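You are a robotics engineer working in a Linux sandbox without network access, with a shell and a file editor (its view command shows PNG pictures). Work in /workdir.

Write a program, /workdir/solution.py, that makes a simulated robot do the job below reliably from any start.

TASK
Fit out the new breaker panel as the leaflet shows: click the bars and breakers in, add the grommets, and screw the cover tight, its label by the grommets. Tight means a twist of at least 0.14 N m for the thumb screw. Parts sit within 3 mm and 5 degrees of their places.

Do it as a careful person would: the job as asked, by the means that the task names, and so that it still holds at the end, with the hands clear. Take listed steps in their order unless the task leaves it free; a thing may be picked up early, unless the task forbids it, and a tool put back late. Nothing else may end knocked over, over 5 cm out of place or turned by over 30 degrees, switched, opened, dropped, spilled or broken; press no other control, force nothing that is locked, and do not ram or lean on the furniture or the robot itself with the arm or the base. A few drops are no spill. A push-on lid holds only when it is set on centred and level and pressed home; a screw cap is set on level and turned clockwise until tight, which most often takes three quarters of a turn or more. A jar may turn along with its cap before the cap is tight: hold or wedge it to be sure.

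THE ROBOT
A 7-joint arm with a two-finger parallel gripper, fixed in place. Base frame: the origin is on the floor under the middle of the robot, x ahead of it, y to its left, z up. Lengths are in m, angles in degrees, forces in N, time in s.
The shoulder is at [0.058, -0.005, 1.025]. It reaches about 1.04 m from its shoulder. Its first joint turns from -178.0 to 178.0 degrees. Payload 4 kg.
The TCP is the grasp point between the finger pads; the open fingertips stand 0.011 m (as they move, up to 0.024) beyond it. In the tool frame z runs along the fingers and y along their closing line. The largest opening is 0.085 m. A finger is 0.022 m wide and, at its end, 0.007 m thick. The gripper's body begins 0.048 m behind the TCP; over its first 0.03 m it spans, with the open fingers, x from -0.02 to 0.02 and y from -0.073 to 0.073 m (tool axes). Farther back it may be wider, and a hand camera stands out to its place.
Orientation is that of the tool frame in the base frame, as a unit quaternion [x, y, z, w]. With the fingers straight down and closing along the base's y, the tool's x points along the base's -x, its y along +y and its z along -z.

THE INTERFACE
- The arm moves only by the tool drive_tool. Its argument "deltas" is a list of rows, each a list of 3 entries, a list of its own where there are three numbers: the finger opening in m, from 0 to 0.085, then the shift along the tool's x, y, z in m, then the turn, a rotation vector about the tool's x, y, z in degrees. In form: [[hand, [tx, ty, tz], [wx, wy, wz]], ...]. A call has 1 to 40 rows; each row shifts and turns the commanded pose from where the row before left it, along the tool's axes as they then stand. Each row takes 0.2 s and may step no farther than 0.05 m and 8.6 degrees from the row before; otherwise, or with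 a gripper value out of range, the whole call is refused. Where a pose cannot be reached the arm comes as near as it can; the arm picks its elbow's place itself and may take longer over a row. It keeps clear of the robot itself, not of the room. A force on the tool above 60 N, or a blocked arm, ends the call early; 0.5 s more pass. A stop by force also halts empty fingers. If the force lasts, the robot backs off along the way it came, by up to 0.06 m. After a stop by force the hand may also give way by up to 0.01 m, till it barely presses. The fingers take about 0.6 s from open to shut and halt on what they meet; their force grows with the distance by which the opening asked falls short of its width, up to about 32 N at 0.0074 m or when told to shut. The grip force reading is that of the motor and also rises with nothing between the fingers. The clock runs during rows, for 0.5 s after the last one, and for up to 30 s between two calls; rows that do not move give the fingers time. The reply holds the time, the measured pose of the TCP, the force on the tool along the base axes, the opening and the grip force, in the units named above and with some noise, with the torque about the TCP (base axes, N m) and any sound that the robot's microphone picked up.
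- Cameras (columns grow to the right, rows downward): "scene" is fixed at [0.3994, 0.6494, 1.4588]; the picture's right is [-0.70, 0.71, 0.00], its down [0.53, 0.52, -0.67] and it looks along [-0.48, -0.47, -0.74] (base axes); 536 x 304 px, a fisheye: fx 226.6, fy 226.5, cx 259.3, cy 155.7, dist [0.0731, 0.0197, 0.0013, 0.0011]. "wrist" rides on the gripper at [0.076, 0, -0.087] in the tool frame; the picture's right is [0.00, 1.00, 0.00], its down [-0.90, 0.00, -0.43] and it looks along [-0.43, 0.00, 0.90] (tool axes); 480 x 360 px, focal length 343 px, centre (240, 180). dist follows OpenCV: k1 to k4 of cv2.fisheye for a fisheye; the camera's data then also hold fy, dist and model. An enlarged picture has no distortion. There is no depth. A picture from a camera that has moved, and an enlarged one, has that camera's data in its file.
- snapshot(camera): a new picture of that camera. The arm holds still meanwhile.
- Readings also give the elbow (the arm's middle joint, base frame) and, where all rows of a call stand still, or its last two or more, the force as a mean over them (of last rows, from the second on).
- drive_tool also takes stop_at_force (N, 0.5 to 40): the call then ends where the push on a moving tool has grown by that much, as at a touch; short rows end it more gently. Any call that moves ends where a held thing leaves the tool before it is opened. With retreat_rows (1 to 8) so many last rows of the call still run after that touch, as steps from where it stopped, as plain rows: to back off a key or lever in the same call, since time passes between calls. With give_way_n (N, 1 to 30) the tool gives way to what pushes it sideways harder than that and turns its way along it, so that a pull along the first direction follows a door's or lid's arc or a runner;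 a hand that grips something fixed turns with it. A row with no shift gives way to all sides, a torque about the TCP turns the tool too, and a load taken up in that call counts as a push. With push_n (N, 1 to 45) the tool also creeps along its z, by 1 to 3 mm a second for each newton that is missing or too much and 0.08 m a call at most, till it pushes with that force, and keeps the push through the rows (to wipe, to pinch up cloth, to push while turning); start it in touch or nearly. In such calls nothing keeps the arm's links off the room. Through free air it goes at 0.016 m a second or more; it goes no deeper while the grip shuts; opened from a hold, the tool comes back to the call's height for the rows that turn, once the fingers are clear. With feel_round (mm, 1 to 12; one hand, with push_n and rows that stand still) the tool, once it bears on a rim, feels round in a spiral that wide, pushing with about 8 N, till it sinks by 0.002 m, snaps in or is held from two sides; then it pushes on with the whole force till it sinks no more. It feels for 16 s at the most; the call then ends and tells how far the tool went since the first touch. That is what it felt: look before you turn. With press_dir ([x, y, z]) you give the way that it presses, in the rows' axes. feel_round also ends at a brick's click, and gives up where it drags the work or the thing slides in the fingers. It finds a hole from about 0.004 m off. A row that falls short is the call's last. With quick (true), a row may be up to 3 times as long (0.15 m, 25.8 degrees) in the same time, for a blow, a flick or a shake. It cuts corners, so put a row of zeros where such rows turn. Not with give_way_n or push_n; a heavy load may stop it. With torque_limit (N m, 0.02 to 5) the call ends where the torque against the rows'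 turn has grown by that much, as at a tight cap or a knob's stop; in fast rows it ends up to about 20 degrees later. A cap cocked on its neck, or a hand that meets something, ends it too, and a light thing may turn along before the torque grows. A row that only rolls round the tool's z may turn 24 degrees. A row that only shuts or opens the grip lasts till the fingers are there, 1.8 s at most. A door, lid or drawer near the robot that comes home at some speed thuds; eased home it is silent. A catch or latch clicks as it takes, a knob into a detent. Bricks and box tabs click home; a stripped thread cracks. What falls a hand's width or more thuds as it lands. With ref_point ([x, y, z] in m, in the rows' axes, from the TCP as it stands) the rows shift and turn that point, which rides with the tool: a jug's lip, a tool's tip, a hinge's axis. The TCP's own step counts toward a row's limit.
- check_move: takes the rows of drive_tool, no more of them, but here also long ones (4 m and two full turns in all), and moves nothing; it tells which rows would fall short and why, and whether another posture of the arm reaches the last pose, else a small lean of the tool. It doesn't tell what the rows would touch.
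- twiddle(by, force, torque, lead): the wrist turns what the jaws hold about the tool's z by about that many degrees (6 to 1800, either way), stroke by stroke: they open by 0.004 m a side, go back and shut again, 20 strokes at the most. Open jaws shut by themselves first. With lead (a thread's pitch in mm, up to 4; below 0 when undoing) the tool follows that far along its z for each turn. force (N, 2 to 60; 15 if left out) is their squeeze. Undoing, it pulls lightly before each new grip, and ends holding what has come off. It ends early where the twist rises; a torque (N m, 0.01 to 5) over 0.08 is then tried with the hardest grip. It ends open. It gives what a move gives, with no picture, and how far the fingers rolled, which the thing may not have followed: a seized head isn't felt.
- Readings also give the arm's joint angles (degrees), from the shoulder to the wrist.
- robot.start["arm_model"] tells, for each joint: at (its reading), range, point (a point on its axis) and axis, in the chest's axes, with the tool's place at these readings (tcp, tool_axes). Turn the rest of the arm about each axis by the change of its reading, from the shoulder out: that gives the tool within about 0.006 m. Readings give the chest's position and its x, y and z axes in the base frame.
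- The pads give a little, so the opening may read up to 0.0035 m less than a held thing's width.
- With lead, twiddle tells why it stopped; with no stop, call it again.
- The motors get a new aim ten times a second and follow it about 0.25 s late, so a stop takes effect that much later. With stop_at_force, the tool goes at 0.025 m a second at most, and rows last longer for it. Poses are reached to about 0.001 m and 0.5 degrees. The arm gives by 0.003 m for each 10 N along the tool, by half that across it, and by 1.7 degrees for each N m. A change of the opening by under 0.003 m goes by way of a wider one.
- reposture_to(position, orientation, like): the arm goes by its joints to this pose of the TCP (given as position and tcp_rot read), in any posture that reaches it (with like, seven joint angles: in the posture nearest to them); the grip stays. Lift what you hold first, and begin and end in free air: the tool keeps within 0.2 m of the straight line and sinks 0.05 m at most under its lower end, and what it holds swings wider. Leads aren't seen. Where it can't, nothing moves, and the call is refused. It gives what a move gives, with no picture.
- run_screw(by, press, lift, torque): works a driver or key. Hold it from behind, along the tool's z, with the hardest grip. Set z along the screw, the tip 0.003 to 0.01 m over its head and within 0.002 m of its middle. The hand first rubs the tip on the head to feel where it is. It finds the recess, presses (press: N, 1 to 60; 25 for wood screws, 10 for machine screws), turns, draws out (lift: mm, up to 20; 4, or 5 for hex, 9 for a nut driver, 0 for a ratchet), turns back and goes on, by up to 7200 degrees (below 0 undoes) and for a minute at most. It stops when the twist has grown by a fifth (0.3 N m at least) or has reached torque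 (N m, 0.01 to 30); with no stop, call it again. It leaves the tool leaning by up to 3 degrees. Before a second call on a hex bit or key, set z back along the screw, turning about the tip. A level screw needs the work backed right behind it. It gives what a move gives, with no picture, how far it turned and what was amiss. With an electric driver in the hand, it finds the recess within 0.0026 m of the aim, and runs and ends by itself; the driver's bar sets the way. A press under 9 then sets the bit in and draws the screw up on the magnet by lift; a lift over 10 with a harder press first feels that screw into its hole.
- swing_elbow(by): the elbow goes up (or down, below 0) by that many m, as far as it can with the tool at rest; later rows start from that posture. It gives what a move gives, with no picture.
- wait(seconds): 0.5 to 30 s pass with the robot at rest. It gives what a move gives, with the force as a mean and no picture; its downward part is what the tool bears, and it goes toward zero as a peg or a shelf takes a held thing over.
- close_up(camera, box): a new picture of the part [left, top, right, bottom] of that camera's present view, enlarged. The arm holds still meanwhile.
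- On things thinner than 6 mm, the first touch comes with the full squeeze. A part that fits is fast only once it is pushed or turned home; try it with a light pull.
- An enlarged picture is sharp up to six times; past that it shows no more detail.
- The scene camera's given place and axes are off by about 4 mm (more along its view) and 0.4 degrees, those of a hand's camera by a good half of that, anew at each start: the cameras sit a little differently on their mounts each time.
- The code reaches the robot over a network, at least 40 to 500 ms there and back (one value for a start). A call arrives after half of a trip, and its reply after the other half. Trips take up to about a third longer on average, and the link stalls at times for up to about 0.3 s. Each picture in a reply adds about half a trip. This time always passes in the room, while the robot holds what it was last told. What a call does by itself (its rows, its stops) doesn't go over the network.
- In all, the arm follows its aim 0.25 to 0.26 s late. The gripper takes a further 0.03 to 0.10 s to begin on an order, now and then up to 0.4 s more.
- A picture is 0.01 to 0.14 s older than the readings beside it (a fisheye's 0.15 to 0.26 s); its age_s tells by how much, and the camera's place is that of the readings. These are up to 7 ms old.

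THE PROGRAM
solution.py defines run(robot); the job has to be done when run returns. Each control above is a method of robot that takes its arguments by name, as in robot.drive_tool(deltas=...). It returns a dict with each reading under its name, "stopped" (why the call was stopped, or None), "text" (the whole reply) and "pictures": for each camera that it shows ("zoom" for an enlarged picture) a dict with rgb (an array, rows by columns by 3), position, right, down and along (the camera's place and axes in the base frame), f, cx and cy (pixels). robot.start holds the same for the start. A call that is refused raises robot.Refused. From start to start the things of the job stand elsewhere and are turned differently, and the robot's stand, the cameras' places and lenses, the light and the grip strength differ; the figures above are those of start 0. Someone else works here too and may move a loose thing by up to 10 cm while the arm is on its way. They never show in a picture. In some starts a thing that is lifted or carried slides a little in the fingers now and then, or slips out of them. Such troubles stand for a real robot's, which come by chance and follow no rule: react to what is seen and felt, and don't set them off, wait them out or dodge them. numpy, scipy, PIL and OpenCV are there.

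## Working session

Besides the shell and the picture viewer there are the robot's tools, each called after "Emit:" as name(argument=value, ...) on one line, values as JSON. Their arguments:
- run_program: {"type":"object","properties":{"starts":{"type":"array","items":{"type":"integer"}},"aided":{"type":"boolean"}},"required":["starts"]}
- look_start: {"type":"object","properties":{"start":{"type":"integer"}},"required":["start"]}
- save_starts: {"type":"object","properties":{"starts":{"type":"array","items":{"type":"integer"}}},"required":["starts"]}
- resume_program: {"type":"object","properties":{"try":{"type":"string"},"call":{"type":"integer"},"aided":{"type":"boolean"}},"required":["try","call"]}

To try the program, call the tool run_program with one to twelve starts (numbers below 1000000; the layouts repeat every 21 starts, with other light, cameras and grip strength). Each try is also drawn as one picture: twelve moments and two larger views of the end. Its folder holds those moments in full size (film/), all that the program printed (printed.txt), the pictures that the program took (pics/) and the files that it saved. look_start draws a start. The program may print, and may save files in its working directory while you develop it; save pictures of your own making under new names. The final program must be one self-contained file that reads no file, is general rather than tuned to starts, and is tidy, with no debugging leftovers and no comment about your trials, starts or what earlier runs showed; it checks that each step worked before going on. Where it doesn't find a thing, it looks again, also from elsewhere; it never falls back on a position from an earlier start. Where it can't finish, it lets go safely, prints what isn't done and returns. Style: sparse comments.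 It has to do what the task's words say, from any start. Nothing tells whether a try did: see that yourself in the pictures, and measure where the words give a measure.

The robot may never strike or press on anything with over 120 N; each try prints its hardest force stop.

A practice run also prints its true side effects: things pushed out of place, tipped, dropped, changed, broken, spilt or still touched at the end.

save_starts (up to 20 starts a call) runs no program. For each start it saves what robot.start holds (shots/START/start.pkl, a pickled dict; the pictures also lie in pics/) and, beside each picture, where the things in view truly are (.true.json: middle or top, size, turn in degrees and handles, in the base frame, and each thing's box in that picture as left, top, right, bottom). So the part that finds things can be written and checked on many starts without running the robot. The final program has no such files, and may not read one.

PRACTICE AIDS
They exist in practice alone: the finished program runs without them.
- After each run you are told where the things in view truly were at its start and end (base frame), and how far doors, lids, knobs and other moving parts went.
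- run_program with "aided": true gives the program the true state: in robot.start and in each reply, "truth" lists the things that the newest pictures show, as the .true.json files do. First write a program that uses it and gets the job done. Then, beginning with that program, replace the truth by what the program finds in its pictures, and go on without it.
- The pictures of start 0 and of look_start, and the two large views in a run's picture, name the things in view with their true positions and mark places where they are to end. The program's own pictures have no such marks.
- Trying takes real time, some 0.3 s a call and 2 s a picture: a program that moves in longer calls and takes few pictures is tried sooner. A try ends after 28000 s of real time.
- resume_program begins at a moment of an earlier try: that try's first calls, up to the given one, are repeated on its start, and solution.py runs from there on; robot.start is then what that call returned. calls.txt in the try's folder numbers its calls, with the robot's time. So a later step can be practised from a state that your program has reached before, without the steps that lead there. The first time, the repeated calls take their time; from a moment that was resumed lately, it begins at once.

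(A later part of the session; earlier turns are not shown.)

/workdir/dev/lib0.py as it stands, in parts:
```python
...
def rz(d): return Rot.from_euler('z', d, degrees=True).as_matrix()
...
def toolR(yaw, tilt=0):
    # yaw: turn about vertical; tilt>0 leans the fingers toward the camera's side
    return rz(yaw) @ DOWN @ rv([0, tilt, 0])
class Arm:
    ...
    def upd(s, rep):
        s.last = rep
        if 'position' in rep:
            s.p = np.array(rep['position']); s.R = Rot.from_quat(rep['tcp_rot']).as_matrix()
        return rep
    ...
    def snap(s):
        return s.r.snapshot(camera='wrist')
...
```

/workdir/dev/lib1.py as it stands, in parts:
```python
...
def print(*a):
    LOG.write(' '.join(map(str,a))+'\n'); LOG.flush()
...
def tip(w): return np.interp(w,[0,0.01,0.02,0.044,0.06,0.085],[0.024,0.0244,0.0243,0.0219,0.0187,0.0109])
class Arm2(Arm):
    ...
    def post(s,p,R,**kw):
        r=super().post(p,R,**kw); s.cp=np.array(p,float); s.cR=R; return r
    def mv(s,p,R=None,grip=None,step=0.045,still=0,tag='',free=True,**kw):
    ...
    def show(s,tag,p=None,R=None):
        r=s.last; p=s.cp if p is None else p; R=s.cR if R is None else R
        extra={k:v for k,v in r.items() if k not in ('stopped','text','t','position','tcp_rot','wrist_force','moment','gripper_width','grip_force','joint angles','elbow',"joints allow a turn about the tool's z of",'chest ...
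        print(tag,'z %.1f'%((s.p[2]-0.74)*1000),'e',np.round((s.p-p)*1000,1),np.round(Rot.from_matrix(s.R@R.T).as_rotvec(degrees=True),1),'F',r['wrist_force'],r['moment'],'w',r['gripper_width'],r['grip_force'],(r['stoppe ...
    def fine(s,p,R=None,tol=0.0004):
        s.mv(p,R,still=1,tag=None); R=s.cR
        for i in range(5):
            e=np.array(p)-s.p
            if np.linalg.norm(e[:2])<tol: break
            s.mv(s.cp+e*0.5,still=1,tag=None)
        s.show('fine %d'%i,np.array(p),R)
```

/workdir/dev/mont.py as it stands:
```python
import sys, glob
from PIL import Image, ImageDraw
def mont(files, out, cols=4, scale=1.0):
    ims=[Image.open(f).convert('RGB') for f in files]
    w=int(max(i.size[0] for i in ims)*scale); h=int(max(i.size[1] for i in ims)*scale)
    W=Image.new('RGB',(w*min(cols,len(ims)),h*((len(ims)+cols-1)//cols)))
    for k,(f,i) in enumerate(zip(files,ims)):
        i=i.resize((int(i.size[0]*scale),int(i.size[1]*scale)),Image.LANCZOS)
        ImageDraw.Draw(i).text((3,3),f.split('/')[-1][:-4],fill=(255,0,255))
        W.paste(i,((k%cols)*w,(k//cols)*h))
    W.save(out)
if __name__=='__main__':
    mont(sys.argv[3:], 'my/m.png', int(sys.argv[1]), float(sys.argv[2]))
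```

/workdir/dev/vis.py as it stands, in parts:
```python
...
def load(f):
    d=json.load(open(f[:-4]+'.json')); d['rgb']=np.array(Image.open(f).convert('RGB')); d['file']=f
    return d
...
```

```bash
cd /workdir; for d in $(ls -d runs/*/ | tail -4); do echo $d; wc -l $d/log.txt; grep -v '\[\]$' $d/log.txt | cut -c1-330; done
```

```text
runs/008_start2/
19 runs/008_start2//log.txt
post [ 0.5  -0.05  1.  ] err [-0.2  0.   0.4] None [35.0, 30.7, 65.9, 91.2, -28.4, 77.0, -145.7]
0 nose main breaker 10.8 0.0001 21.2 [(2.4, [6.0, -14.0, -93.0], 0, 237.0), 'stopped in row 4: the held thing left the tool; th', [0.0, 0.103, 0.093]]
2 nose breaker 47.3 0.0 18.3 [(4.6, [-3.0, -73.0, -90.0], 0, 0.0), 'stopped in row 4: the held thing left the tool; th', [0.0, 0.3, 0.091]]
4 nose breaker 84.3 0.0004 21.7 [(1.0, [-31.0, 34.0, -87.0], 35, -14.0), (1.9, [-23.0, 41.0, -118.0], 90, -4.0), 'stopped in row 2: the held thing left the tool; th', [-0.002, 0.001, 0.091]]
6 nose breaker 119.3 0.0 21.5 [(6.9, [2.0, 25.0, -91.0], 0, -1.0), 'stopped in row 4: the held thing left the tool; th', [0.0, 0.146, 0.091]]
MOVED2 203.2 {'name': 'double breaker', 'centre': [0.373, -0.013, 0.775], 'size': [0.037, 0.076, 0.07], 'yaw': 125.0, 'tilt': 0, 'foot_top_z': [0.74, 0.81]} {'name': 'double breaker', 'centre': [0.442, 0.034, 0.775], 'size': [0.037, 0.076, 0.07], 'yaw': 125.0, 'tilt': 0, 'foot_top_z': [0.74, 0.81]}
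12 deep breaker 212.8 0.0761 25.4 [(6.8, [-0.0, 0.0, -4.0], 0, 0.0), (8.1, [1.0, -0.0, -4.0], 0, 0.0)]
runs/008_start23/
21 runs/008_start23//log.txt
post [ 0.5  -0.05  1.  ] err [-0.2  0.4 -0.5] None [34.6, 30.3, 65.0, 91.3, -28.2, 76.7, -145.8]
0 nose main breaker 25.1 0.044 38.5 [(4.7, [1.0, 1.0, -4.0], 0, 0.0), (6.5, [0.0, 0.0, -4.0], 0, 0.0), (8.1, [1.0, 1.0, -4.0], 0, 0.0)]
1 nose double breaker 50.2 0.0 30.5 [(7.7, [1.0, 63.0, -91.0], 0, -2.0), 'stopped in row 4: the held thing left the tool; th', [0.001, 0.15, 0.091]]
4 nose breaker 120.2 0.0439 39.0 [(9.5, [0.0, 0.0, -3.0], 0, 0.0)]
7 nose breaker 197.1 0.0 30.9 [(7.1, [-15.0, -55.0, -108.0], 89, 40.0), (8.2, [-22.0, -61.0, -117.0], 90, -36.0), 'stopped in row 1: the held thing left the tool; th', [0.0, 0.15, 0.092]]
MOVED2 287.9 {'name': 'main breaker', 'centre': [0.366, -0.102, 0.775], 'size': [0.037, 0.076, 0.07], 'yaw': -112.0, 'tilt': 0, 'foot_top_z': [0.74, 0.81]} {'name': 'main breaker', 'centre': [0.333, -0.052, 0.775], 'size': [0.037, 0.076, 0.07], 'yaw': -111.0, 'tilt': 0, 'foot_top_z': [0.74, 0.81]}
15 deep breaker 376.2 0.0762 38.3 [(4.6, [0.0, 0.0, -4.0], 0, 0.0), (6.2, [1.0, 0.0, -3.0], 0, 0.0), (7.9, [0.0, 0.0, -4.0], 0, 0.0)]
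runs/008_start44/
21 runs/008_start44//log.txt
post [ 0.5  -0.05  1.  ] err [-0.6  0.1  0.1] None [35.1, 30.7, 66.0, 91.3, -28.5, 76.9, -145.7]
runs/008_start65/
20 runs/008_start65//log.txt
post [ 0.5  -0.05  1.  ] err [0.1 0.4 0.2] None [34.9, 30.4, 65.2, 91.2, -27.9, 76.6, -146.3]
7 nose breaker 189.4 0.0 26.3 [(1.6, [-94.0, -13.0, -93.0], 0, -74.0), 'stopped in row 2: the held thing left the tool; th', [0.0, -0.0, 0.095]]
10 deep main breaker 253.0 0.0002 26.4 [(2.0, [2.0, 0.0, -92.0], 0, 0.0), 'stopped in row 2: the held thing left the tool; th', [-0.002, 0.001, 0.09]]
13 deep breaker 291.6 0.0763 34.8 [(2.6, [1.0, 1.0, -6.0], 0, 0.0), (4.9, [0.0, 1.0, -7.0], 0, 0.0), (6.4, [1.0, 0.0, -6.0], 1, 0.0), (8.7, [1.0, 0.0, -7.0], 0, 0.0)]
14 deep breaker 317.4 0.0 26.3 [(3.3, [44.0, -264.0, -91.0], 0, -132.0), 'stopped in row 4: the held thing left the tool; th', [0.0, 0.151, 0.09]]
17 deep breaker 382.9 0.0001 24.9 [(3.3, [1.0, -82.0, -88.0], 0, 0.0), 'stopped in row 4: the held thing left the tool; th', [0.001, 0.151, 0.091]]
```

```bash
cd /workdir; cat > dev/e6.py <<'EOF'
def run(robot):
    a = Arm2(robot)
    O=np.array([0.54,-0.35,0.74]); B=rz(-90)
    a.post([0.4,-0.1,0.98],toolR(90),like=[-15,30,0,80,0,70,-70])
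    def brief():
        r=a.last; f=r.get('mean force',r['wrist_force'])
        return '%.1f(%.0f,%.0f,%.0f)%s'%((a.p[2]-.74)*1000,*f,r.get('heard',''))
    def job(name,c,yaw,h,w,goal,gyaw,tilt=0,dx=0,n=8,high=0.1):
        def pose(c,yaw):
            R=toolR(yaw,tilt); low=max(0,0.011*np.sin(np.radians(abs(tilt))))
            return np.array(c)+rz(yaw)@[dx,0,0]+[0,0,h+low]-R[:,2]*tip(w),R
        P,R=pose(c,yaw)
        a.mv(P+[0,0,0.12],R,grip=w+0.012,tag=None); a.fine(P+[0,0,0.02]); a.mv(a.cp-[0,0,0.02],step=0.01,tag=None)
        a.mv(a.cp,grip=0.0,still=2,tag='shut '+name); rel=a.R.T@(a.p-P); a.mv(a.cp+[0,0,high],tag=None)
        P,R=pose(O+B@goal,gyaw); P=P+R@(rel*[1,0,0])
        a.mv(P+[0,0,high],R,tag=None); a.fine(P+[0,0,0.03 if 'grom' in name else 0.017])
        a.mv(a.cp-[0,0,0.04],step=0.003,stop_at_force=3,tag=None); out=[brief()]
        for i in range(n):
            if 'snap' in ''.join(out): break
            a.mv(a.cp-[0,0,0.0015],still=2,tag=None); out.append(brief())
        print(name,'goal z %.1f'%((P[2]-.74)*1000),out,np.round((a.p-P)*1000,1)); a.snap()
        if 'screw' in name: return
        a.mv(a.cp,grip=w+0.008,still=1,tag=None); print(brief()); a.mv([a.cp[0],a.cp[1],0.92],tag=None)
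    job('main',[0.366,-0.102,0.74],-112+360,0.0505,0.044,[-0.095,0,0.015],270)
    job('double',[0.372,-0.015,0.74],124,0.0505,0.044,[-0.057+0.001,0.001,0.015],270)
    job('red',[0.477,-0.013,0.74],272,0.0505,0.044,[-0.0285-0.001,-0.0015,0.015],270,dx=0.003)
    job('blue',[0.485,-0.107,0.74],264,0.0505,0.044,[-0.0095+0.002,0,0.015],270,dx=0.003)
    job('yellow',[0.431,0.098,0.74],44,0.0505,0.044,[0.0095,0,0.015],270,tilt=-25,dx=0.006)
    job('grom1',[0.393,-0.396,0.74],22+180,0.011,0.013,[-0.08,-0.093,0.0425],270)
    job('grom2',[0.412,-0.477,0.74],-86+360,0.011,0.013,[0,-0.093+0.001,0.0425],270)
    job('grom3',[0.52,-0.553,0.74],-23+180,0.011,0.013,[0.08+0.0015,-0.093,0.0425],270)
    job('screw',[0.2999,-0.4188,0.74],180,0.016,0.019,[-0.147,-0.082,0.0665-0.005],180,n=3)
    for k in range(3):
        r=a.upd(robot.twiddle(by=360,force=15,torque=0.16,lead=1.0)); print(r['text'].replace('\n','; ')[:700]); a.snap()
    a.cp=a.p.copy(); a.cR=a.R.copy(); a.mv(a.cp+[0,0,0.1],grip=0.04,tag=None); a.snap()
    print([t for t in a.last['truth'] if 'screw' in t['name']])
EOF
cat dev/lib0.py dev/lib1.py dev/e6.py > solution.py
```

```text
(no output)
```

Emit:
run_program(starts=[44], aided=true)

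```text
start 44: the program ran to its end; ended at 474 s after 215 calls; force stops 0; side effects: none; picture: runs/009_start44/film.png
truly, at the start (base frame, m): cable grommet middle [0.393, -0.396, 0.752], turned 22.0 degrees; cable grommet middle [0.412, -0.477, 0.752], turned -86.0 degrees; cable grommet middle [0.52, -0.553, 0.752], turned -23.0 degrees; panel cover middle [0.469, -0.753, 0.762], turned 96.0 degrees; neutral bar middle [0.31, -0.25, 0.748], turned -86.0 degrees; ground bar middle [0.391, -0.261, 0.748], turned 112.0 degrees; main breaker middle [0.366, -0.102, 0.775], turned -112.0 degrees; double breaker middle [0.372, -0.015, 0.775], turned 124.0 degrees; breaker middle [0.701, -0.105, 0.775], turned -65.0 degrees; breaker middle [0.485, -0.107, 0.775], turned -96.0 degrees; breaker middle [0.431, 0.098, 0.775], turned 44.0 degrees; breaker middle [0.477, -0.013, 0.775], turned -88.0 degrees; breaker middle [0.614, -0.02, 0.775], turned -92.0 degrees; breaker middle [0.706, -0.006, 0.775], turned -18.0 degrees; breaker middle [0.589, -0.128, 0.775], turned 43.0 degrees; breaker middle [0.481, -0.054, 0.775], turned -89.0 degrees
truly, at the end (base frame, m): cable grommet middle [0.448, -0.271, 0.794], turned 90.0 degrees; cable grommet middle [0.447, -0.35, 0.794], turned -90.0 degrees; cable grommet middle [0.447, -0.43, 0.811], turned 93.0 degrees; panel cover middle [0.469, -0.753, 0.762], turned 96.0 degrees; neutral bar middle [0.31, -0.25, 0.748], turned -86.0 degrees; ground bar middle [0.391, -0.261, 0.748], turned 112.0 degrees; main breaker middle [0.54, -0.255, 0.789], turned -90.0 degrees; double breaker middle [0.54, -0.293, 0.789], turned -90.0 degrees; breaker middle [0.701, -0.105, 0.775], turned -65.0 degrees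; breaker middle [0.54, -0.341, 0.79], turned -90.0 degrees; breaker middle [0.54, -0.36, 0.789], turned -90.0 degrees; breaker middle [0.54, -0.322, 0.789], turned -90.0 degrees; breaker middle [0.614, -0.02, 0.775], turned -92.0 degrees; breaker middle [0.706, -0.006, 0.775], turned -18.0 degrees; breaker middle [0.589, -0.128, 0.775], turned 43.0 degrees; breaker middle [0.481, -0.054, 0.775], turned -89.0 degrees
```

```bash
cd /workdir; d=$(ls -d runs/*/ | tail -1); grep -v '^fine' $d/log.txt | cut -c1-720 | sed 's/ F \[.* w / w /; s/{.mean.*//'; python3 dev/mont.py 5 0.7 $(ls $d/pics/*_wrist.png | tail -n +2)
```

```text
post [ 0.4  -0.1   0.98] err [-0.3  0.1  0.1] None [-35.5, 12.1, -22.9, 107.0, 5.5, 62.1, -79.7]
shut main z 72.0 e [-0.2  0.  -0.5] [-0.2  0.   0.1] w 0.0443 22.1  
main goal z 87.4 ['87.1(0,-0,-2)', '86.9(-0,-0,2)', '86.8(-0,1,4)', '86.1(1,-0,4)snap'] [-0.1  0.1 -1.3]
86.1(0,-0,-0)
shut double z 72.0 e [-0.6  0.1  1.1] [-0.1  0.1  0.1] w 0.044 21.5  
double goal z 87.4 ['87.5(1,0,-2)', '87.3(-1,0,2)', '87.2(-1,0,4)', '86.2(-2,1,6)snap'] [-0.9  1.2 -1.2]
86.2(0,-0,-0)
shut red z 72.2 e [-0.  -0.6  0.3] [0.1 0.1 0.2] w 0.044 21.7  
red goal z 87.4 ['87.4(0,-1,1)', '87.3(2,-2,2)', '87.1(1,-2,5)', '86.2(2,-3,5)snap'] [ 1.4 -0.4 -1.2]
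86.1(0,0,0)
shut blue z 72.5 e [ 0.6  0.2 -0.2] [ 0.1 -0.1 -0. ] w 0.044 21.6  
blue goal z 87.4 ['92.5(0,1,1)', '92.5(-0,0,2)', '92.4(-1,1,5)', '92.4(-2,1,7)', '92.4(-2,1,9)', '92.4(-3,2,12)', '92.4(-4,2,13)', '92.4(-4,3,16)', '92.4(-3,2,18)'] [1.  0.5 5. ]
92.4(0,0,0)
shut yellow z 75.4 e [ 0.8 -0.7  0.5] [-0.3 -0.  -0. ] w 0.0439 21.9  
yellow goal z 90.2 ['90.8(-0,-0,-0)', '90.7(-0,0,2)', '90.6(-0,0,4)', '89.5(-2,0,6)snap'] [-0.1 -0.1 -0.7]
89.5(0,-0,-0)
shut grom1 z 35.7 e [ 1.3 -0.1 -0.3] [-0.1  0.1  0.1] w 0.0132 21.6  
grom1 goal z 77.9 ['77.7(-0,0,1)', '77.7(-1,0,4)', '77.6(-3,1,7)', '77.6(-2,1,8)', '77.6(-3,2,12)', '77.6(-4,2,14)', '77.4(-5,2,18)', '77.4(-5,2,22)', '77.3(-6,2,24)'] [ 0.5 -0.8 -0.6]
77.1(-0,0,0)
shut grom2 z 46.2 e [ 4.2 -1.8 11.4] [-0.8 -1.2  0.5] w 0.013 22.0  
grom2 goal z 77.9 ['87.9(-2,-1,1)', '87.9(-1,0,3)', '87.8(-3,-0,6)', '87.8(-4,-0,9)', '87.8(-4,2,12)', '87.7(-5,1,14)', '87.7(-6,2,17)', '87.7(-6,2,21)', '87.7(-6,2,22)'] [-0.4 -0.1  9.8]
87.7(-0,0,0)
shut grom3 z 36.9 e [-0.5  5.5  2.8] [-0.4 -0.2  2.7] w 0.013 21.7  
grom3 goal z 77.9 ['102.7(-0,0,1)', '102.7(-0,-0,2)', '102.7(-1,1,6)', '102.6(-1,1,7)', '102.6(-1,1,10)', '102.6(-1,2,11)', '102.6(-1,1,14)', '102.6(-2,3,16)', '102.5(-3,2,18)'] [ 1.5 -0.5 24.6]
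102.5(-0,0,0)
shut screw z 40.1 e [-7.8 -5.8 -0. ] [-0.3  0.   3.1] w 0.0189 21.9  
screw goal z 101.8 ['100.9(0,2,0)', '100.9(-1,0,2)', '100.9(-1,1,6)', '100.9(-2,1,9)'] [-0.1  0.1 -0.9]
t: 405.2; position: [0.4573, -0.203, 0.8403]; tcp_rot: [-0.025, 1.0, -0.002, 0.002]; wrist_force: [-0.7, 0.4, 0.0]; mean force: [-0.04, -0.14, -0.06]; moment: [0.0, -0.03, -0.01]; gripper_width: 0.029; grip_force: 0.1; joint angles: [0.4, 37.8, 41.8, 104.8, -32.3, 49.7, -120.2]; elbow: [0.3188, -0.0034, 1.3524]; chest position: [-0.0, -0.0, 1.025]; chest axes: [[1.0, 0.0, 0.0], [0.0, 1.0, 0.0], [0.0, 0.0, 1.0]]; fingers rolled: 360.0; strokes: 3
t: 436.9; position: [0.4584, -0.2032, 0.8397]; tcp_rot: [-0.025, 1.0, -0.001, 0.002]; wrist_force: [0.6, -0.1, -0.3]; mean force: [-0.08, 0.02, -0.19]; moment: [0.02, 0.0, -0.02]; gripper_width: 0.029; grip_force: 0.0; joint angles: [2.6, 39.2, 45.7, 104.7, -35.5, 51.2, -117.4]; elbow: [0.33, 0.0066, 1.3505]; chest position: [-0.0, -0.0, 1.025]; chest axes: [[1.0, 0.0, 0.0], [0.0, 1.0, 0.0], [0.0, 0.0, 1.0]]; fingers rolled: 360.0; strokes: 3
t: 469.1; position: [0.458, -0.203, 0.8402]; tcp_rot: [-0.026, 1.0, -0.005, 0.005]; wrist_force: [-0.6, -0.6, 0.5]; mean force: [-0.03, -0.08, -0.03]; moment: [0.0, 0.01, 0.02]; gripper_width: 0.029; grip_force: 0.0; joint angles: [3.7, 39.2, 46.9, 105.3, -36.3, 50.8, -116.6]; elbow: [0.3309, 0.0121, 1.348]; chest position: [-0.0, -0.0, 1.025]; chest axes: [[1.0, 0.0, 0.0], [0.0, 1.0, 0.0], [0.0, 0.0, 1.0]]; fingers rolled: 360.0; strokes: 3
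[]
```

View /workdir/my/m.png

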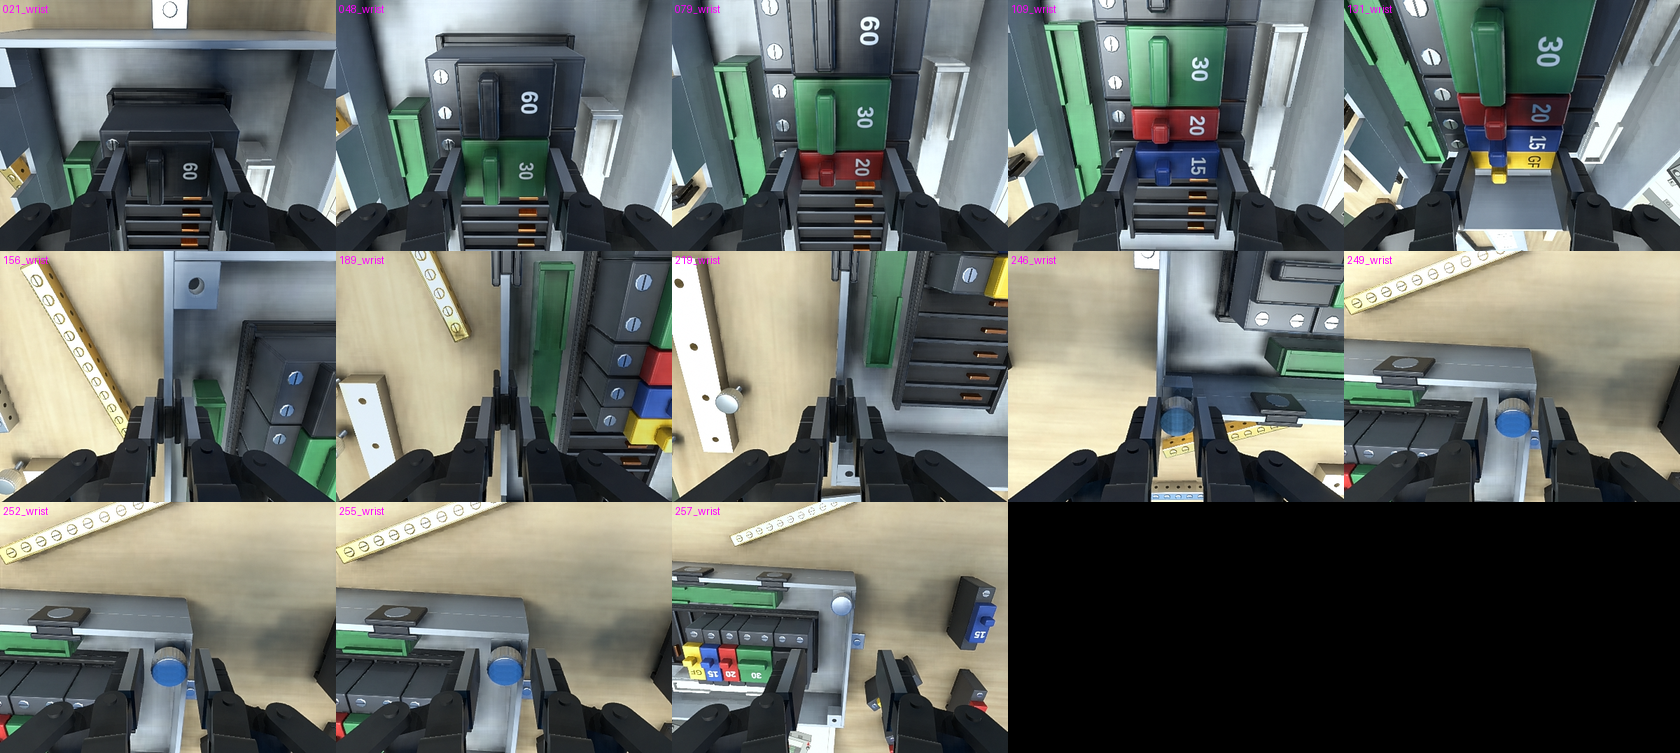

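```bash
mkdir -p /workdir/src; cd /workdir; cat > src/a_geometry.py <<'EOF'
"""Fits out the bar breaker panel: bars, breakers, grommets, cover, thumb screws."""
import itertools

import cv2
import numpy as np
from scipy.spatial.transform import Rotation

MM = 0.001
EYE = np.eye(3)
UP = EYE[2]


# ---------------------------------------------------------------- geometry

def unit(v):
    v = np.asarray(v, float)
    return v / (np.linalg.norm(v, axis=-1, keepdims=True) + 1e-12)


def turn(vector):
    return Rotation.from_rotvec(vector, degrees=True).as_matrix()


def about(axis, degrees):
    return turn(np.multiply.outer(degrees, EYE[axis]))


def turn_vector(R):
    return Rotation.from_matrix(R).as_rotvec(degrees=True)


def angle_of(R):
    return np.degrees(np.arccos(np.clip((np.trace(R, axis1=-2, axis2=-1) - 1) / 2, -1, 1)))


def between(a, b):
    return np.degrees(np.arccos(np.clip(np.sum(unit(a) * unit(b), -1), -1, 1)))


def swing(a, b):
    """The least turn that takes direction a to b, as a vector."""
    axis = np.cross(a, b)
    if np.linalg.norm(axis) < 1e-9:
        axis = np.cross(a, EYE[np.argmin(np.abs(a))])
    return unit(axis) * between(a, b)


def wrap(degrees):
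    return (degrees + 180) % 360 - 180


def transposed(R):
    return np.swapaxes(R, -1, -2)


class Pose:
    """One rigid pose, or an array of them."""

    def __init__(self, p=(0, 0, 0), R=EYE):
        self.p, self.R = np.array(p, float), np.array(R, float)

    def __mul__(self, other):
        return Pose(self.p + (self.R @ other.p[..., None])[..., 0], self.R @ other.R)

    def __getitem__(self, index):
        return Pose(self.p[index], self.R[index])

    def __len__(self):
        return len(self.p)

    def inverse(self):
        back = transposed(self.R)
        return Pose(-(back @ self.p[..., None])[..., 0], back)

    def of(self, points):
        points = np.asarray(points, float)
        if self.p.ndim == 1:
            return points @ self.R.T + self.p
        return points @ transposed(self.R) + self.p[:, None]

    def moved(self, by):
        return Pose(self.p + by, self.R)

    def raised(self, by):
        return self.moved(UP * by)

    def backed(self, by):
        return self.moved(-self.R[..., 2] * by)

    @property
    def yaw(self):
        return np.degrees(np.arctan2(self.R[1, 0], self.R[0, 0]))

    @staticmethod
    def stack(poses):
        return Pose([q.p for q in poses], [q.R for q in poses])

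    @staticmethod
    def join(arrays):
        return Pose(np.concatenate([q.p for q in arrays]), np.concatenate([q.R for q in arrays]))


class Solids:
    """Oriented blocks; a round one is a cylinder about its z."""

    def __init__(self, centre, R, half, colour, round_):
        self.centre, self.R, self.half, self.colour, self.round = centre, R, half, colour, round_

    @staticmethod
    def of(rows):
        a = np.array([tuple(r) + (0,) * (8 - len(r)) for r in rows], float).reshape(-1, 8)
        ends = a[:, :6].reshape(-1, 3, 2) * MM
        return Solids(ends.mean(2), np.tile(EYE, (len(a), 1, 1)), np.abs(ends[..., 1] - ends[..., 0]) / 2,
                      a[:, 6].astype(int), a[:, 7] > 0)

    @staticmethod
    def join(items):
        items = [s.fields() for s in items] or [Solids.of([]).fields()]
        return Solids(*map(np.concatenate, zip(*items)))

    def fields(self):
        return self.centre, self.R, self.half, self.colour, self.round

    def __getitem__(self, index):
        return Solids(*[f[index] for f in self.fields()])

    def __len__(self):
        return len(self.centre)

    def at(self, pose):
        return Solids(pose.of(self.centre), pose.R @ self.R, self.half, self.colour, self.round)

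    def corners(self):
        signs = np.array(list(itertools.product((-1, 1), repeat=3)))
        return self.centre[:, None] + (signs * self.half[:, None]) @ transposed(self.R)

    def distances(self, points):
        """Signed distances, points by blocks."""
        q = np.einsum('pbi,bij->pbj', points[:, None] - self.centre, self.R)
        d = np.abs(q) - self.half
        d[:, self.round, :2] = (np.linalg.norm(q[..., :2], axis=-1) - self.half[:, 0])[:, self.round, None]
        return np.linalg.norm(np.maximum(d, 0), axis=-1) + np.minimum(d.max(-1), 0)

    def hit(self, i, origin, rays):
        """How far along each ray block i is met; infinite for a miss."""
        o, v, half = (origin - self.centre[i]) @ self.R[i], rays @ self.R[i] + 1e-12, self.half[i]
        a, b = (-half - o) / v, (half - o) / v
        near, far = np.minimum(a, b), np.maximum(a, b)
        if self.round[i]:
            vv = v[..., 0] ** 2 + v[..., 1] ** 2
            mid = -(v[..., :2] @ o[:2]) / vv
            chord = mid ** 2 - (o[:2] @ o[:2] - half[0] ** 2) / vv
            chord = np.sign(chord) * np.sqrt(np.abs(chord))
            near[..., 0], far[..., 0] = mid - chord, mid + chord
        near = np.maximum(np.maximum(near[..., 0], near[..., 1]), near[..., 2])
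        far = np.minimum(np.minimum(far[..., 0], far[..., 1]), far[..., 2])
        return np.where((near < far) & (far > 0), near, np.inf)


def gaps(body, poses, world, limit=0.03):
    """The gap between body and world at each pose, up to limit; below 0 they overlap."""
    result = np.full((len(poses), len(body)), limit)
    if not len(poses) or not len(world):
        return result
    centres = poses.of(body.centre)
    radii = np.linalg.norm(body.half, axis=1)
    for j in range(len(world)):
        local = (centres - world.centre[j]) @ world.R[j]
        outside = np.linalg.norm(np.maximum(np.abs(local) - world.half[j], 0), axis=-1)
        n, k = np.nonzero(outside - radii < result)
        if not len(n):
            continue
        t, a, b = local[n, k], world.half[j], body.half[k]
        C = world.R[j].T @ poses.R[n] @ body.R[k]
        A = np.abs(C)
        gap = np.maximum((np.abs(t) - a - np.einsum('nij,nj->ni', A, b)).max(1),
                         (np.abs(np.einsum('ni,nij->nj', t, C)) - b - a @ A).max(1))
        for i in range(3):
            u, v = (i + 1) % 3, (i + 2) % 3
            length = np.sqrt(np.maximum(1 - C[:, i] ** 2, 1e-4))
            apart = np.abs(t[:, v, None] * C[:, u] - t[:, u, None] * C[:, v]) - a[u] * A[:, v] - a[v] * A[:, u] \
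                - b[:, [1, 2, 0]] * A[:, i][:, [2, 0, 1]] - b[:, [2, 0, 1]] * A[:, i][:, [1, 2, 0]]
            gap = np.maximum(gap, np.where(length > 0.05, apart / length, -1).max(1))
        result[n, k] = np.minimum(result[n, k], gap)
    return result


EOF
cat > src/b_shapes.py <<'EOF'
# ---------------------------------------------------------------- shapes (mm)

WOOD, PALE, GREY, BLACK, RED, BLUE, YELLOW, GREEN, WHITE, BRASS, STEEL, OTHER = range(12)


def ring(centre, radius, axis=2, sign=1, count=10):
    """A round mark on a face, as edge rows: point, tangent, two normals, smooth, weight."""
    u, v, n = EYE[(axis + 1) % 3], EYE[(axis + 2) % 3], EYE[axis] * sign
    a = (np.arange(count)[:, None] + 0.5) * 2 * np.pi / count
    out, along = np.cos(a) * u + np.sin(a) * v, np.cos(a) * v - np.sin(a) * u
    return [np.r_[(centre + radius * o) * MM, t, n, n, 0] for o, t in zip(out, along)]


class Shape:
    """Blocks, with points sampled on their edges and faces for matching with pictures."""

    def __init__(self, name, rows, step, marks=(), same=(EYE,), rests=(EYE,), paint=()):
        self.name, self.same, self.rests = name, np.array(same), np.array(rests)
        self.solids = Solids.of(rows)
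        self.looks = Solids.of(list(rows) + list(paint))
        self.corners = self.solids.corners().reshape(-1, 3)
        self.middle = (self.corners.min(0) + self.corners.max(0)) / 2
        self.radius = np.linalg.norm(self.corners - self.middle, axis=1).max()
        self.colours = sorted(set(self.looks.colour))
        self.edges = np.array(self.sample_edges(step * MM) + list(marks))
        self.skin = self.sample_skin(step * MM)

    def colour_at(self, points):
        inside = self.looks.distances(points) < 0
        last = len(self.looks) - 1 - inside[:, ::-1].argmax(1)
        return np.where(inside.any(1), self.looks.colour[last], -1)

    def sample_edges(self, step):
        rows, s = [], self.looks
        for centre, half, round_ in zip(s.centre, s.half, s.round):
            if round_:
                count = 24
                for a in np.arange(count) * 360 / count:
                    out, along = about(2, a).T[:2]
                    for end in (-1, 1) if half[0] > step or a % 45 == 0 else ():
                        rows.append(np.r_[centre + out * half[0] + UP * end * half[2], along, out, UP * end, 0])
                    for z in (-0.6, 0, 0.6) if half[2] > step else ():
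                        rows.append(np.r_[centre + out * half[0] + UP * z * half[2], UP,
                                          about(2, a - 180 / count)[:, 0], about(2, a + 180 / count)[:, 0], 1])
                continue
            for axis, i, j in itertools.product(range(3), (-1, 1), (-1, 1)):
                n, m = EYE[(axis + 1) % 3] * i, EYE[(axis + 2) % 3] * j
                count = int(2 * half[axis] / step + 0.6)
                for t in (np.arange(count) + 0.5) * 2 / max(count, 1) - 1:
                    rows.append(np.r_[centre + (n + m + EYE[axis] * t) * half, EYE[axis], n, m, 0])
        rows = np.array(rows)
        P, n, m = rows[:, :3], rows[:, 6:9] * 4e-5, rows[:, 9:12] * 4e-5
        own, above, beside, across = [self.colour_at(P + i * n + j * m) for i, j in ((-1, -1), (1, -1), (-1, 1), (1, 1))]
        hidden = (above >= 0) & (beside >= 0)
        seamless = ((above == own) | (beside == own) | (above == across) & (above >= 0) & (across == own)
                    | (beside == across) & (beside >= 0) & (across == own))
        rows[above >= 0, 6:9] = rows[above >= 0, 9:12]
        rows[beside >= 0, 9:12] = rows[beside >= 0, 6:9]
        return list(rows[(rows[:, 12] > 0) | ~hidden & ~seamless])

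    def sample_skin(self, step):
        """Rows of point, normal, area and colour."""
        rows, s = [], self.looks
        for centre, half, colour, round_ in zip(s.centre, s.half, s.colour, s.round):
            counts = np.maximum((2 * half / step / 1.3).round().astype(int), 1)
            ticks = [((np.arange(c) + 0.5) * 2 / c - 1) * h for c, h in zip(counts, half)]
            for axis, sign in itertools.product((2,) if round_ else range(3), (-1, 1)):
                spots = np.array(list(itertools.product(*ticks[:axis], [sign * half[axis]], *ticks[axis + 1:])))
                area = 4 * half.prod() / half[axis] / len(spots)
                rows += [np.r_[centre + q, EYE[axis] * sign, area, colour] for q in spots
                         if not round_ or np.hypot(*q[:2]) < half[0] * 0.9]
            for out, z in itertools.product(about(2, np.arange(0, 360, 30))[:, :, 0], ticks[2]) if round_ else ():
                rows.append(np.r_[centre + out * half[0] + UP * z, out, np.pi * half[0] * half[2] / 3 / counts[2], colour])
        rows = np.array(rows)
        return rows[self.colour_at(rows[:, :3] + rows[:, 3:6] * 4e-5) < 0]

    def resting(self, x, y, floor, R):
        """The pose with that turn whose middle is over x, y and whose lowest point is on the floor."""
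        p = np.array([x, y, 0.0]) - R @ self.middle
        p[2] = floor - (self.corners @ R[2]).min()
        return Pose(p, R)


def mirrored(x0, x1, y0, y1, *rest, x=(1, -1), y=(1, -1)):
    return [(i * x0, i * x1, j * y0, j * y1, *rest) for i in x for j in y]


def disc(x, y, radius, z0, z1, colour):
    return x - radius, x + radius, y - radius, y + radius, z0, z1, colour, 1


RIM, BUS, SEAT, NOTCH, PITCH = 66, 14, 32, 42, 19
HOLES = [(i * 147, j * 82) for i, j in ((-1, -1), (1, 1), (1, -1), (-1, 1))]
SIDES = [EYE, about(1, 90), about(1, -90), about(0, 90), about(0, -90), about(0, 180)]
HALF_TURNS = [EYE, about(2, 180), about(0, 180), about(1, 180)]


def panel_shape():
    rows = [(-160, 160, -95, 95, 0, 4, GREY), (-160, 160, 91, 95, 0, RIM, GREY), (-160, 160, -95, -91, 0, NOTCH, GREY),
            (-117.5, 117.5, -41.5, 41.5, 4, BUS, BLACK)]
    rows += mirrored(156, 160, -95, 95, 0, RIM, GREY, y=(1,)) + mirrored(138, 156, 73, 91, 0, RIM, GREY)
    rows += mirrored(10.5, 69.5, -95, -91, NOTCH, RIM, GREY, y=(1,)) + mirrored(90.5, 160, -95, -91, NOTCH, RIM, GREY, y=(1,))
    rows += mirrored(-117.5, 117.5, 38.5, 41.5, BUS, 20.5, BLACK, x=(1,)) + mirrored(160, 178, -9, 9, 0, 3, GREY, y=(1,))
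    for y, colour in ((65, WHITE), (-65, GREEN)):
        rows += [(-73.5, 73.5, y - 9.5, y + 9.5, 4, SEAT, colour)]
        for wall in ((70.5, 73.5, y - 9.5, y + 9.5), (25, 73.5, y - 9.5, y - 6.5), (25, 73.5, y + 6.5, y + 9.5)):
            rows += mirrored(*wall, SEAT, 38, colour, y=(1,))
    paint = [(x - 1, x + 1, 12.5, 27.5, BUS, 21, OTHER) for x in np.arange(-5.5, 6) * PITCH]
    marks = [row for x, y in HOLES for row in ring((x, y, RIM), 2.75, count=12)]
    return Shape('panel', rows, 8, marks, paint=paint)


def breaker_shape(name, poles, colour):
    w, t = poles * PITCH / 2 - 0.5, 5 if poles == 1 else 14.5
    rows = [(-w, w, -38, 38, 0, 50, BLACK), (-w, w, -22, 22, 50, 60, colour), (-t, t, -12, -4, 60, 70, colour)]
    paint = [disc((i - (poles - 1) / 2) * PITCH, -31, 3.6, 50, 50.4, STEEL) for i in range(poles)]
    return Shape(name, rows, 5, rests=SIDES[:5], paint=paint)


def bar_shape(name, colour):
    marks = [row for x in np.arange(-4.5, 5) * 13 for row in ring((x, 0, 16), 4, count=6)]
    return Shape(name, [(-70, 70, -6, 6, 0, 16, colour)], 6, marks, HALF_TURNS[:2], [SIDES[i] for i in (0, 1, 3, 5)])


def cover_shape():
    rows = mirrored(-160, 160, 23, 95, 0, 3, GREY, x=(1,)) + mirrored(115, 160, -23, 23, 0, 3, GREY, y=(1,))
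    rows += [(-30, 30, 52, 58, 3, 25, BLACK)]
    marks = [row for x, y in HOLES for row in ring((x, y, 3), 3.5, count=8)]
    return Shape('cover', rows, 14, marks, paint=[(-114, 114, -75, -28, 3, 3.2, WHITE)])


PANEL = panel_shape()
GROUND_BAR, NEUTRAL_BAR = bar_shape('ground bar', BRASS), bar_shape('neutral bar', STEEL)
MAIN, DOUBLE = breaker_shape('main breaker', 2, BLACK), breaker_shape('double breaker', 2, GREEN)
RED_20, BLUE_15, YELLOW_GF = [breaker_shape(name + ' breaker', 1, colour)
                              for name, colour in (('red', RED), ('blue', BLUE), ('yellow', YELLOW))]
GROMMET = Shape('grommet', mirrored(-15, 15, 2.5, 6.5, 0, 24, BLACK, x=(1,)) + [(-10, 10, -2.5, 2.5, 0, 24, BLACK)],
                3.5, same=HALF_TURNS, rests=[SIDES[i] for i in (0, 1, 3)])
COVER = cover_shape()
SCREW = Shape('thumb screw', [disc(0, 0, 9.5, 14, 28, STEEL), disc(0, 0, 2.5, 0, 14, STEEL)], 3.5,
              same=about(2, np.arange(0, 360, 15)), rests=[SIDES[i] for i in (0, 1, 5)])


def fingertip(opening):
    """How far the fingertips stand beyond the TCP."""
    return np.interp(opening, [0, 0.02, 0.03, 0.044, 0.06, 0.072, 0.085],
                     [0.0243, 0.0243, 0.0236, 0.0219, 0.0187, 0.0154, 0.0109])


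def hand_shape(opening):
    """The first four blocks are the fingers' ends."""
    y, z = opening / 2 / MM, fingertip(opening) / MM
    rows = mirrored(-11, 11, y, y + 7.5, z - 6, z, BLACK, x=(1,)) + mirrored(-11, 11, y, y + 13, z - 37, z - 6, BLACK, x=(1,))
    rows += mirrored(-15, 15, y + 2, y + 31, z - 58, z - 37, BLACK, x=(1,))
    rows += mirrored(-20, 20, max(y - 12, 0), max(y + 31, 50), -48, z - 50, BLACK, x=(1,))
    reach = max(y + 31, 63)
    rows += [(-20, 20, -reach, reach, -93, -48, BLACK), (-56, -30, -16, 16, -120, -77, BLACK),
             (35, 99, -15, 15, -122, -77, BLACK), (30, 80, -49, 49, -172, -123, BLACK),
             (-37, 37, -37, 37, -150, -90, BLACK), (-45, 45, -45, 45, -355, -150, BLACK)]
    return Solids.of(rows)


EOF
cat > src/d_arm.py <<'EOF'
# ---------------------------------------------------------------- arm

DOWN = np.diag([-1.0, 1.0, -1.0])
STILL = [0.0, 0.0, 0.0]


class Arm:
    """Turns poses into rows and keeps track of the commanded pose."""

    def __init__(self, robot):
        self.robot, start = robot, robot.start
        self.read(start)
        self.aim, self.opening = self.pose, start['gripper_width']
        points = np.array(start['arm_model']['point']) + start['chest position']
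        self.shoulder = np.r_[points[0, :2], points[1, 2]]
        self.upper, self.fore = np.linalg.norm(points[3] - points[1]), np.linalg.norm(points[5] - points[3])
        self.wrist = np.linalg.norm(points[5] - start['position']) - 0.002
        self.lens = self.pose.inverse() * camera_pose(start['pictures']['wrist'])
        self.mount = Pose()

    def read(self, reply):
        self.pose = Pose(reply['position'], Rotation.from_quat(reply['tcp_rot']).as_matrix())
        self.width, self.joints = reply['gripper_width'], np.array(reply['joint angles'])
        self.force = np.array(reply.get('mean force', reply['wrist_force']))
        self.moment = np.array(reply['moment'])
        self.stopped, self.heard = reply['stopped'] or '', str(reply.get('heard', ''))
        return reply

    def posture(self, poses):
        """Joint angles with the elbow up, and the shoulder's distance from the wrist."""
        x, z = poses.R[..., 0], poses.R[..., 2]
        w = poses.p - z * self.wrist - self.shoulder
        span, a, b = np.linalg.norm(w, axis=-1), self.upper, self.fore
        bend = np.degrees(np.arccos(np.clip((span ** 2 - a * a - b * b) / (2 * a * b), -1, 1)))
        lift = between(w, UP) - np.degrees(np.arccos(np.clip((a * a + span ** 2 - b * b) / (2 * a * span), -1, 1)))
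        pan = np.degrees(np.arctan2(w[..., 1], w[..., 0]))
        frame = about(2, pan) @ about(1, lift + bend)
        v = np.einsum('...i,...ij->...j', z, frame)
        twist, pitch = np.degrees(np.arctan2(v[..., 1], v[..., 0])), between(v, UP)
        v = np.einsum('...i,...ij->...j', -x, frame @ about(2, twist) @ about(1, pitch))
        roll = -np.degrees(np.arctan2(v[..., 1], v[..., 0]))
        return np.stack([pan, lift, 0 * pan, bend, -twist, pitch, roll], -1), span

    def strain(self, poses):
        """0 for an easy pose, over 1 for one out of reach."""
        q, span = self.posture(poses)
        full = self.upper + self.fore
        terms = [(span - full + 0.036) / 0.03, (q[..., 3] - 122) / 16, (q[..., 5] - 100) / 13, (28 - q[..., 5]) / 18,
                 (np.abs(q[..., 4]) - 85) / 35, (np.abs(q[..., 6]) - 135) / 27, (2 - q[..., 1]) / 25]
        return np.maximum(np.max(terms, 0), 0)

    def line(self, start, end, count):
        """Poses from start to end, rolling the way that the last joint allows."""
        lean = swing(start.R[:, 2], end.R[:, 2])
        rest = (turn(lean) @ start.R).T @ end.R
        roll = np.degrees(np.arctan2(rest[1, 0], rest[0, 0]))
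        t = np.linspace(0, 1, 13)

        def at(t, roll):
            return Pose(start.p + np.outer(t, end.p - start.p), turn(np.outer(t, lean)) @ start.R @ about(2, t * roll))

        last = np.unwrap(self.posture(at(t, roll))[0][:, 6], period=360)
        if abs(last[-1]) > 180 and abs(roll) > 20:
            roll -= 360 * np.sign(roll)
        return at(np.linspace(0, 1, count + 1), roll)

    def route(self, stops, start=None, step=0.045, angle=8.2):
        """The poses that the rows lead through, the start first."""
        poses = [Pose.stack([start or self.aim])]
        for end in stops:
            begin = poses[-1][-1]
            rough = self.line(begin, end, 12)
            turned = angle_of(transposed(rough.R[:-1]) @ rough.R[1:]).max() * 12
            count = int(max(np.linalg.norm(end.p - begin.p) / step, turned / angle)) + 1
            poses.append(self.line(begin, end, count)[1:])
        return Pose.join(poses)

    def follow(self, route, settle=0, **options):
        """Drives along a route that begins at the commanded pose; True if nothing stopped it."""
        steps = route[:-1].inverse() * route[1:]
        rows = [[self.opening, p.tolist(), w.tolist()] for p, w in zip(steps.p, turn_vector(steps.R))]
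        rows += [[self.opening, STILL, STILL]] * settle
        heard = ''
        for first in range(0, len(rows), 40):
            self.read(self.robot.drive_tool(deltas=rows[first:first + 40], **options))
            heard = self.heard = heard + self.heard
            if self.stopped:
                self.aim = self.pose
                return False
        self.aim = route[-1]
        if np.linalg.norm(self.force) < 5 and not options:
            off = self.pose.p - self.aim.p
            if np.linalg.norm(off) > 0.004 or angle_of(self.pose.R @ self.aim.R.T) > 2:
                self.aim, self.stopped = self.pose, 'fell short'
                return False
            self.aim = Pose(self.aim.p + 0.25 * off, turn(0.25 * turn_vector(self.pose.R @ self.aim.R.T)) @ self.aim.R)
        return True

    def move(self, *stops, step=0.045, angle=8.2, settle=0, **options):
        return self.follow(self.route(stops, step=step, angle=angle), settle, **options)

    def hold_still(self, rows=2):
        self.read(self.robot.drive_tool(deltas=[[self.opening, STILL, STILL]] * rows))

    def grip(self, opening):
        self.opening = float(np.clip(opening, 0, 0.085))
        self.hold_still(1)

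    def reposture(self, pose):
        like = self.posture(pose)[0]
        try:
            self.read(self.robot.reposture_to(position=pose.p.tolist(), like=like.tolist(),
                                              orientation=Rotation.from_matrix(pose.R).as_quat().tolist()))
        except self.robot.Refused:
            return False
        self.aim = self.pose if self.stopped else pose
        return not self.stopped

    def picture(self, target=None, size=None):
        """A wrist picture, or an enlarged one of size metres about the target."""
        if target is not None:
            q = (self.pose * self.lens * self.mount).inverse().of(target)
            info = self.robot.start['pictures']['wrist']
            full = np.array(info['rgb'].shape[1::-1], float)
            half = full / 2 * np.clip(size / q[2] * info['f'] / full[1], 0.2, 1)
            centre = np.clip(q[:2] / q[2] * info['f'] + [info['cx'], info['cy']], half, full - half)
            if half[0] < 0.42 * full[0]:
                box = np.r_[centre - half, centre + half].round().astype(int).tolist()
                return View(self.robot.close_up(camera='wrist', box=box)['pictures']['zoom'], self)
        return View(self.robot.snapshot(camera='wrist')['pictures']['wrist'], self)

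    def viewpoint(self, target, distance, heading, lean=0, roll=0):
        """The tool's pose for a camera that looks at the target, leaning from plumb toward heading."""
        tool = about(2, heading + 180) @ DOWN
        level = turn(swing((tool @ self.lens.R)[:, 2], -UP)) @ tool
        R = turn(about(2, heading)[:, 1] * -lean) @ about(2, roll) @ level
        return Pose(target - (R @ self.lens.R)[:, 2] * distance - R @ self.lens.p, R)


EOF
python3 - <<'EOF'
import pickle, numpy as np
from scipy.spatial.transform import Rotation as Rot
for s in (0,1,5,9,14):
    d=pickle.load(open(f'/workdir/shots/{s}/start.pkl','rb')); w=d['pictures']['wrist']; R=Rot.from_quat(d['tcp_rot']).as_matrix()
    print(s,np.round(R.T@(w['position']-d['position']),4),np.round(R.T@w['along'],3),d['joint angles'],d['arm_model']['point'][1],d['chest position'])
EOF
```

```text
0 [ 0.0764  0.0001 -0.0876] [-0.43   0.     0.903] [-23.5, 26.9, 21.0, 77.0, -9.5, 77.8, -135.4] [0.0579, -0.0049, 0.0] [-0.0, -0.0001, 1.0248]
1 [ 0.0753 -0.0005 -0.0875] [-0.431 -0.001  0.902] [124.6, -43.2, 86.2, 97.1, 43.2, 87.3, 137.7] [0.0644, 0.0031, 0.0] [-0.0, -0.0, 1.0247]
5 [ 0.075   0.     -0.0878] [-0.429  0.001  0.904] [61.8, 11.8, -2.2, 84.4, 0.4, 83.8, 116.0] [0.0647, -0.0025, 0.0] [0.0001, -0.0001, 1.025]
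9 [ 0.0764 -0.0008 -0.088 ] [-0.43   0.001  0.903] [29.0, 17.2, -14.0, 94.4, 4.4, 69.0, 136.1] [0.0626, -0.0047, 0.0] [-0.0, -0.0001, 1.0249]
14 [ 0.0759  0.0008 -0.0877] [-0.431 -0.     0.902] [-17.4, 27.7, 27.9, 77.2, -12.8, 78.2, -134.9] [0.0584, -0.0051, 0.0] [-0.0, 0.0001, 1.0247]
```

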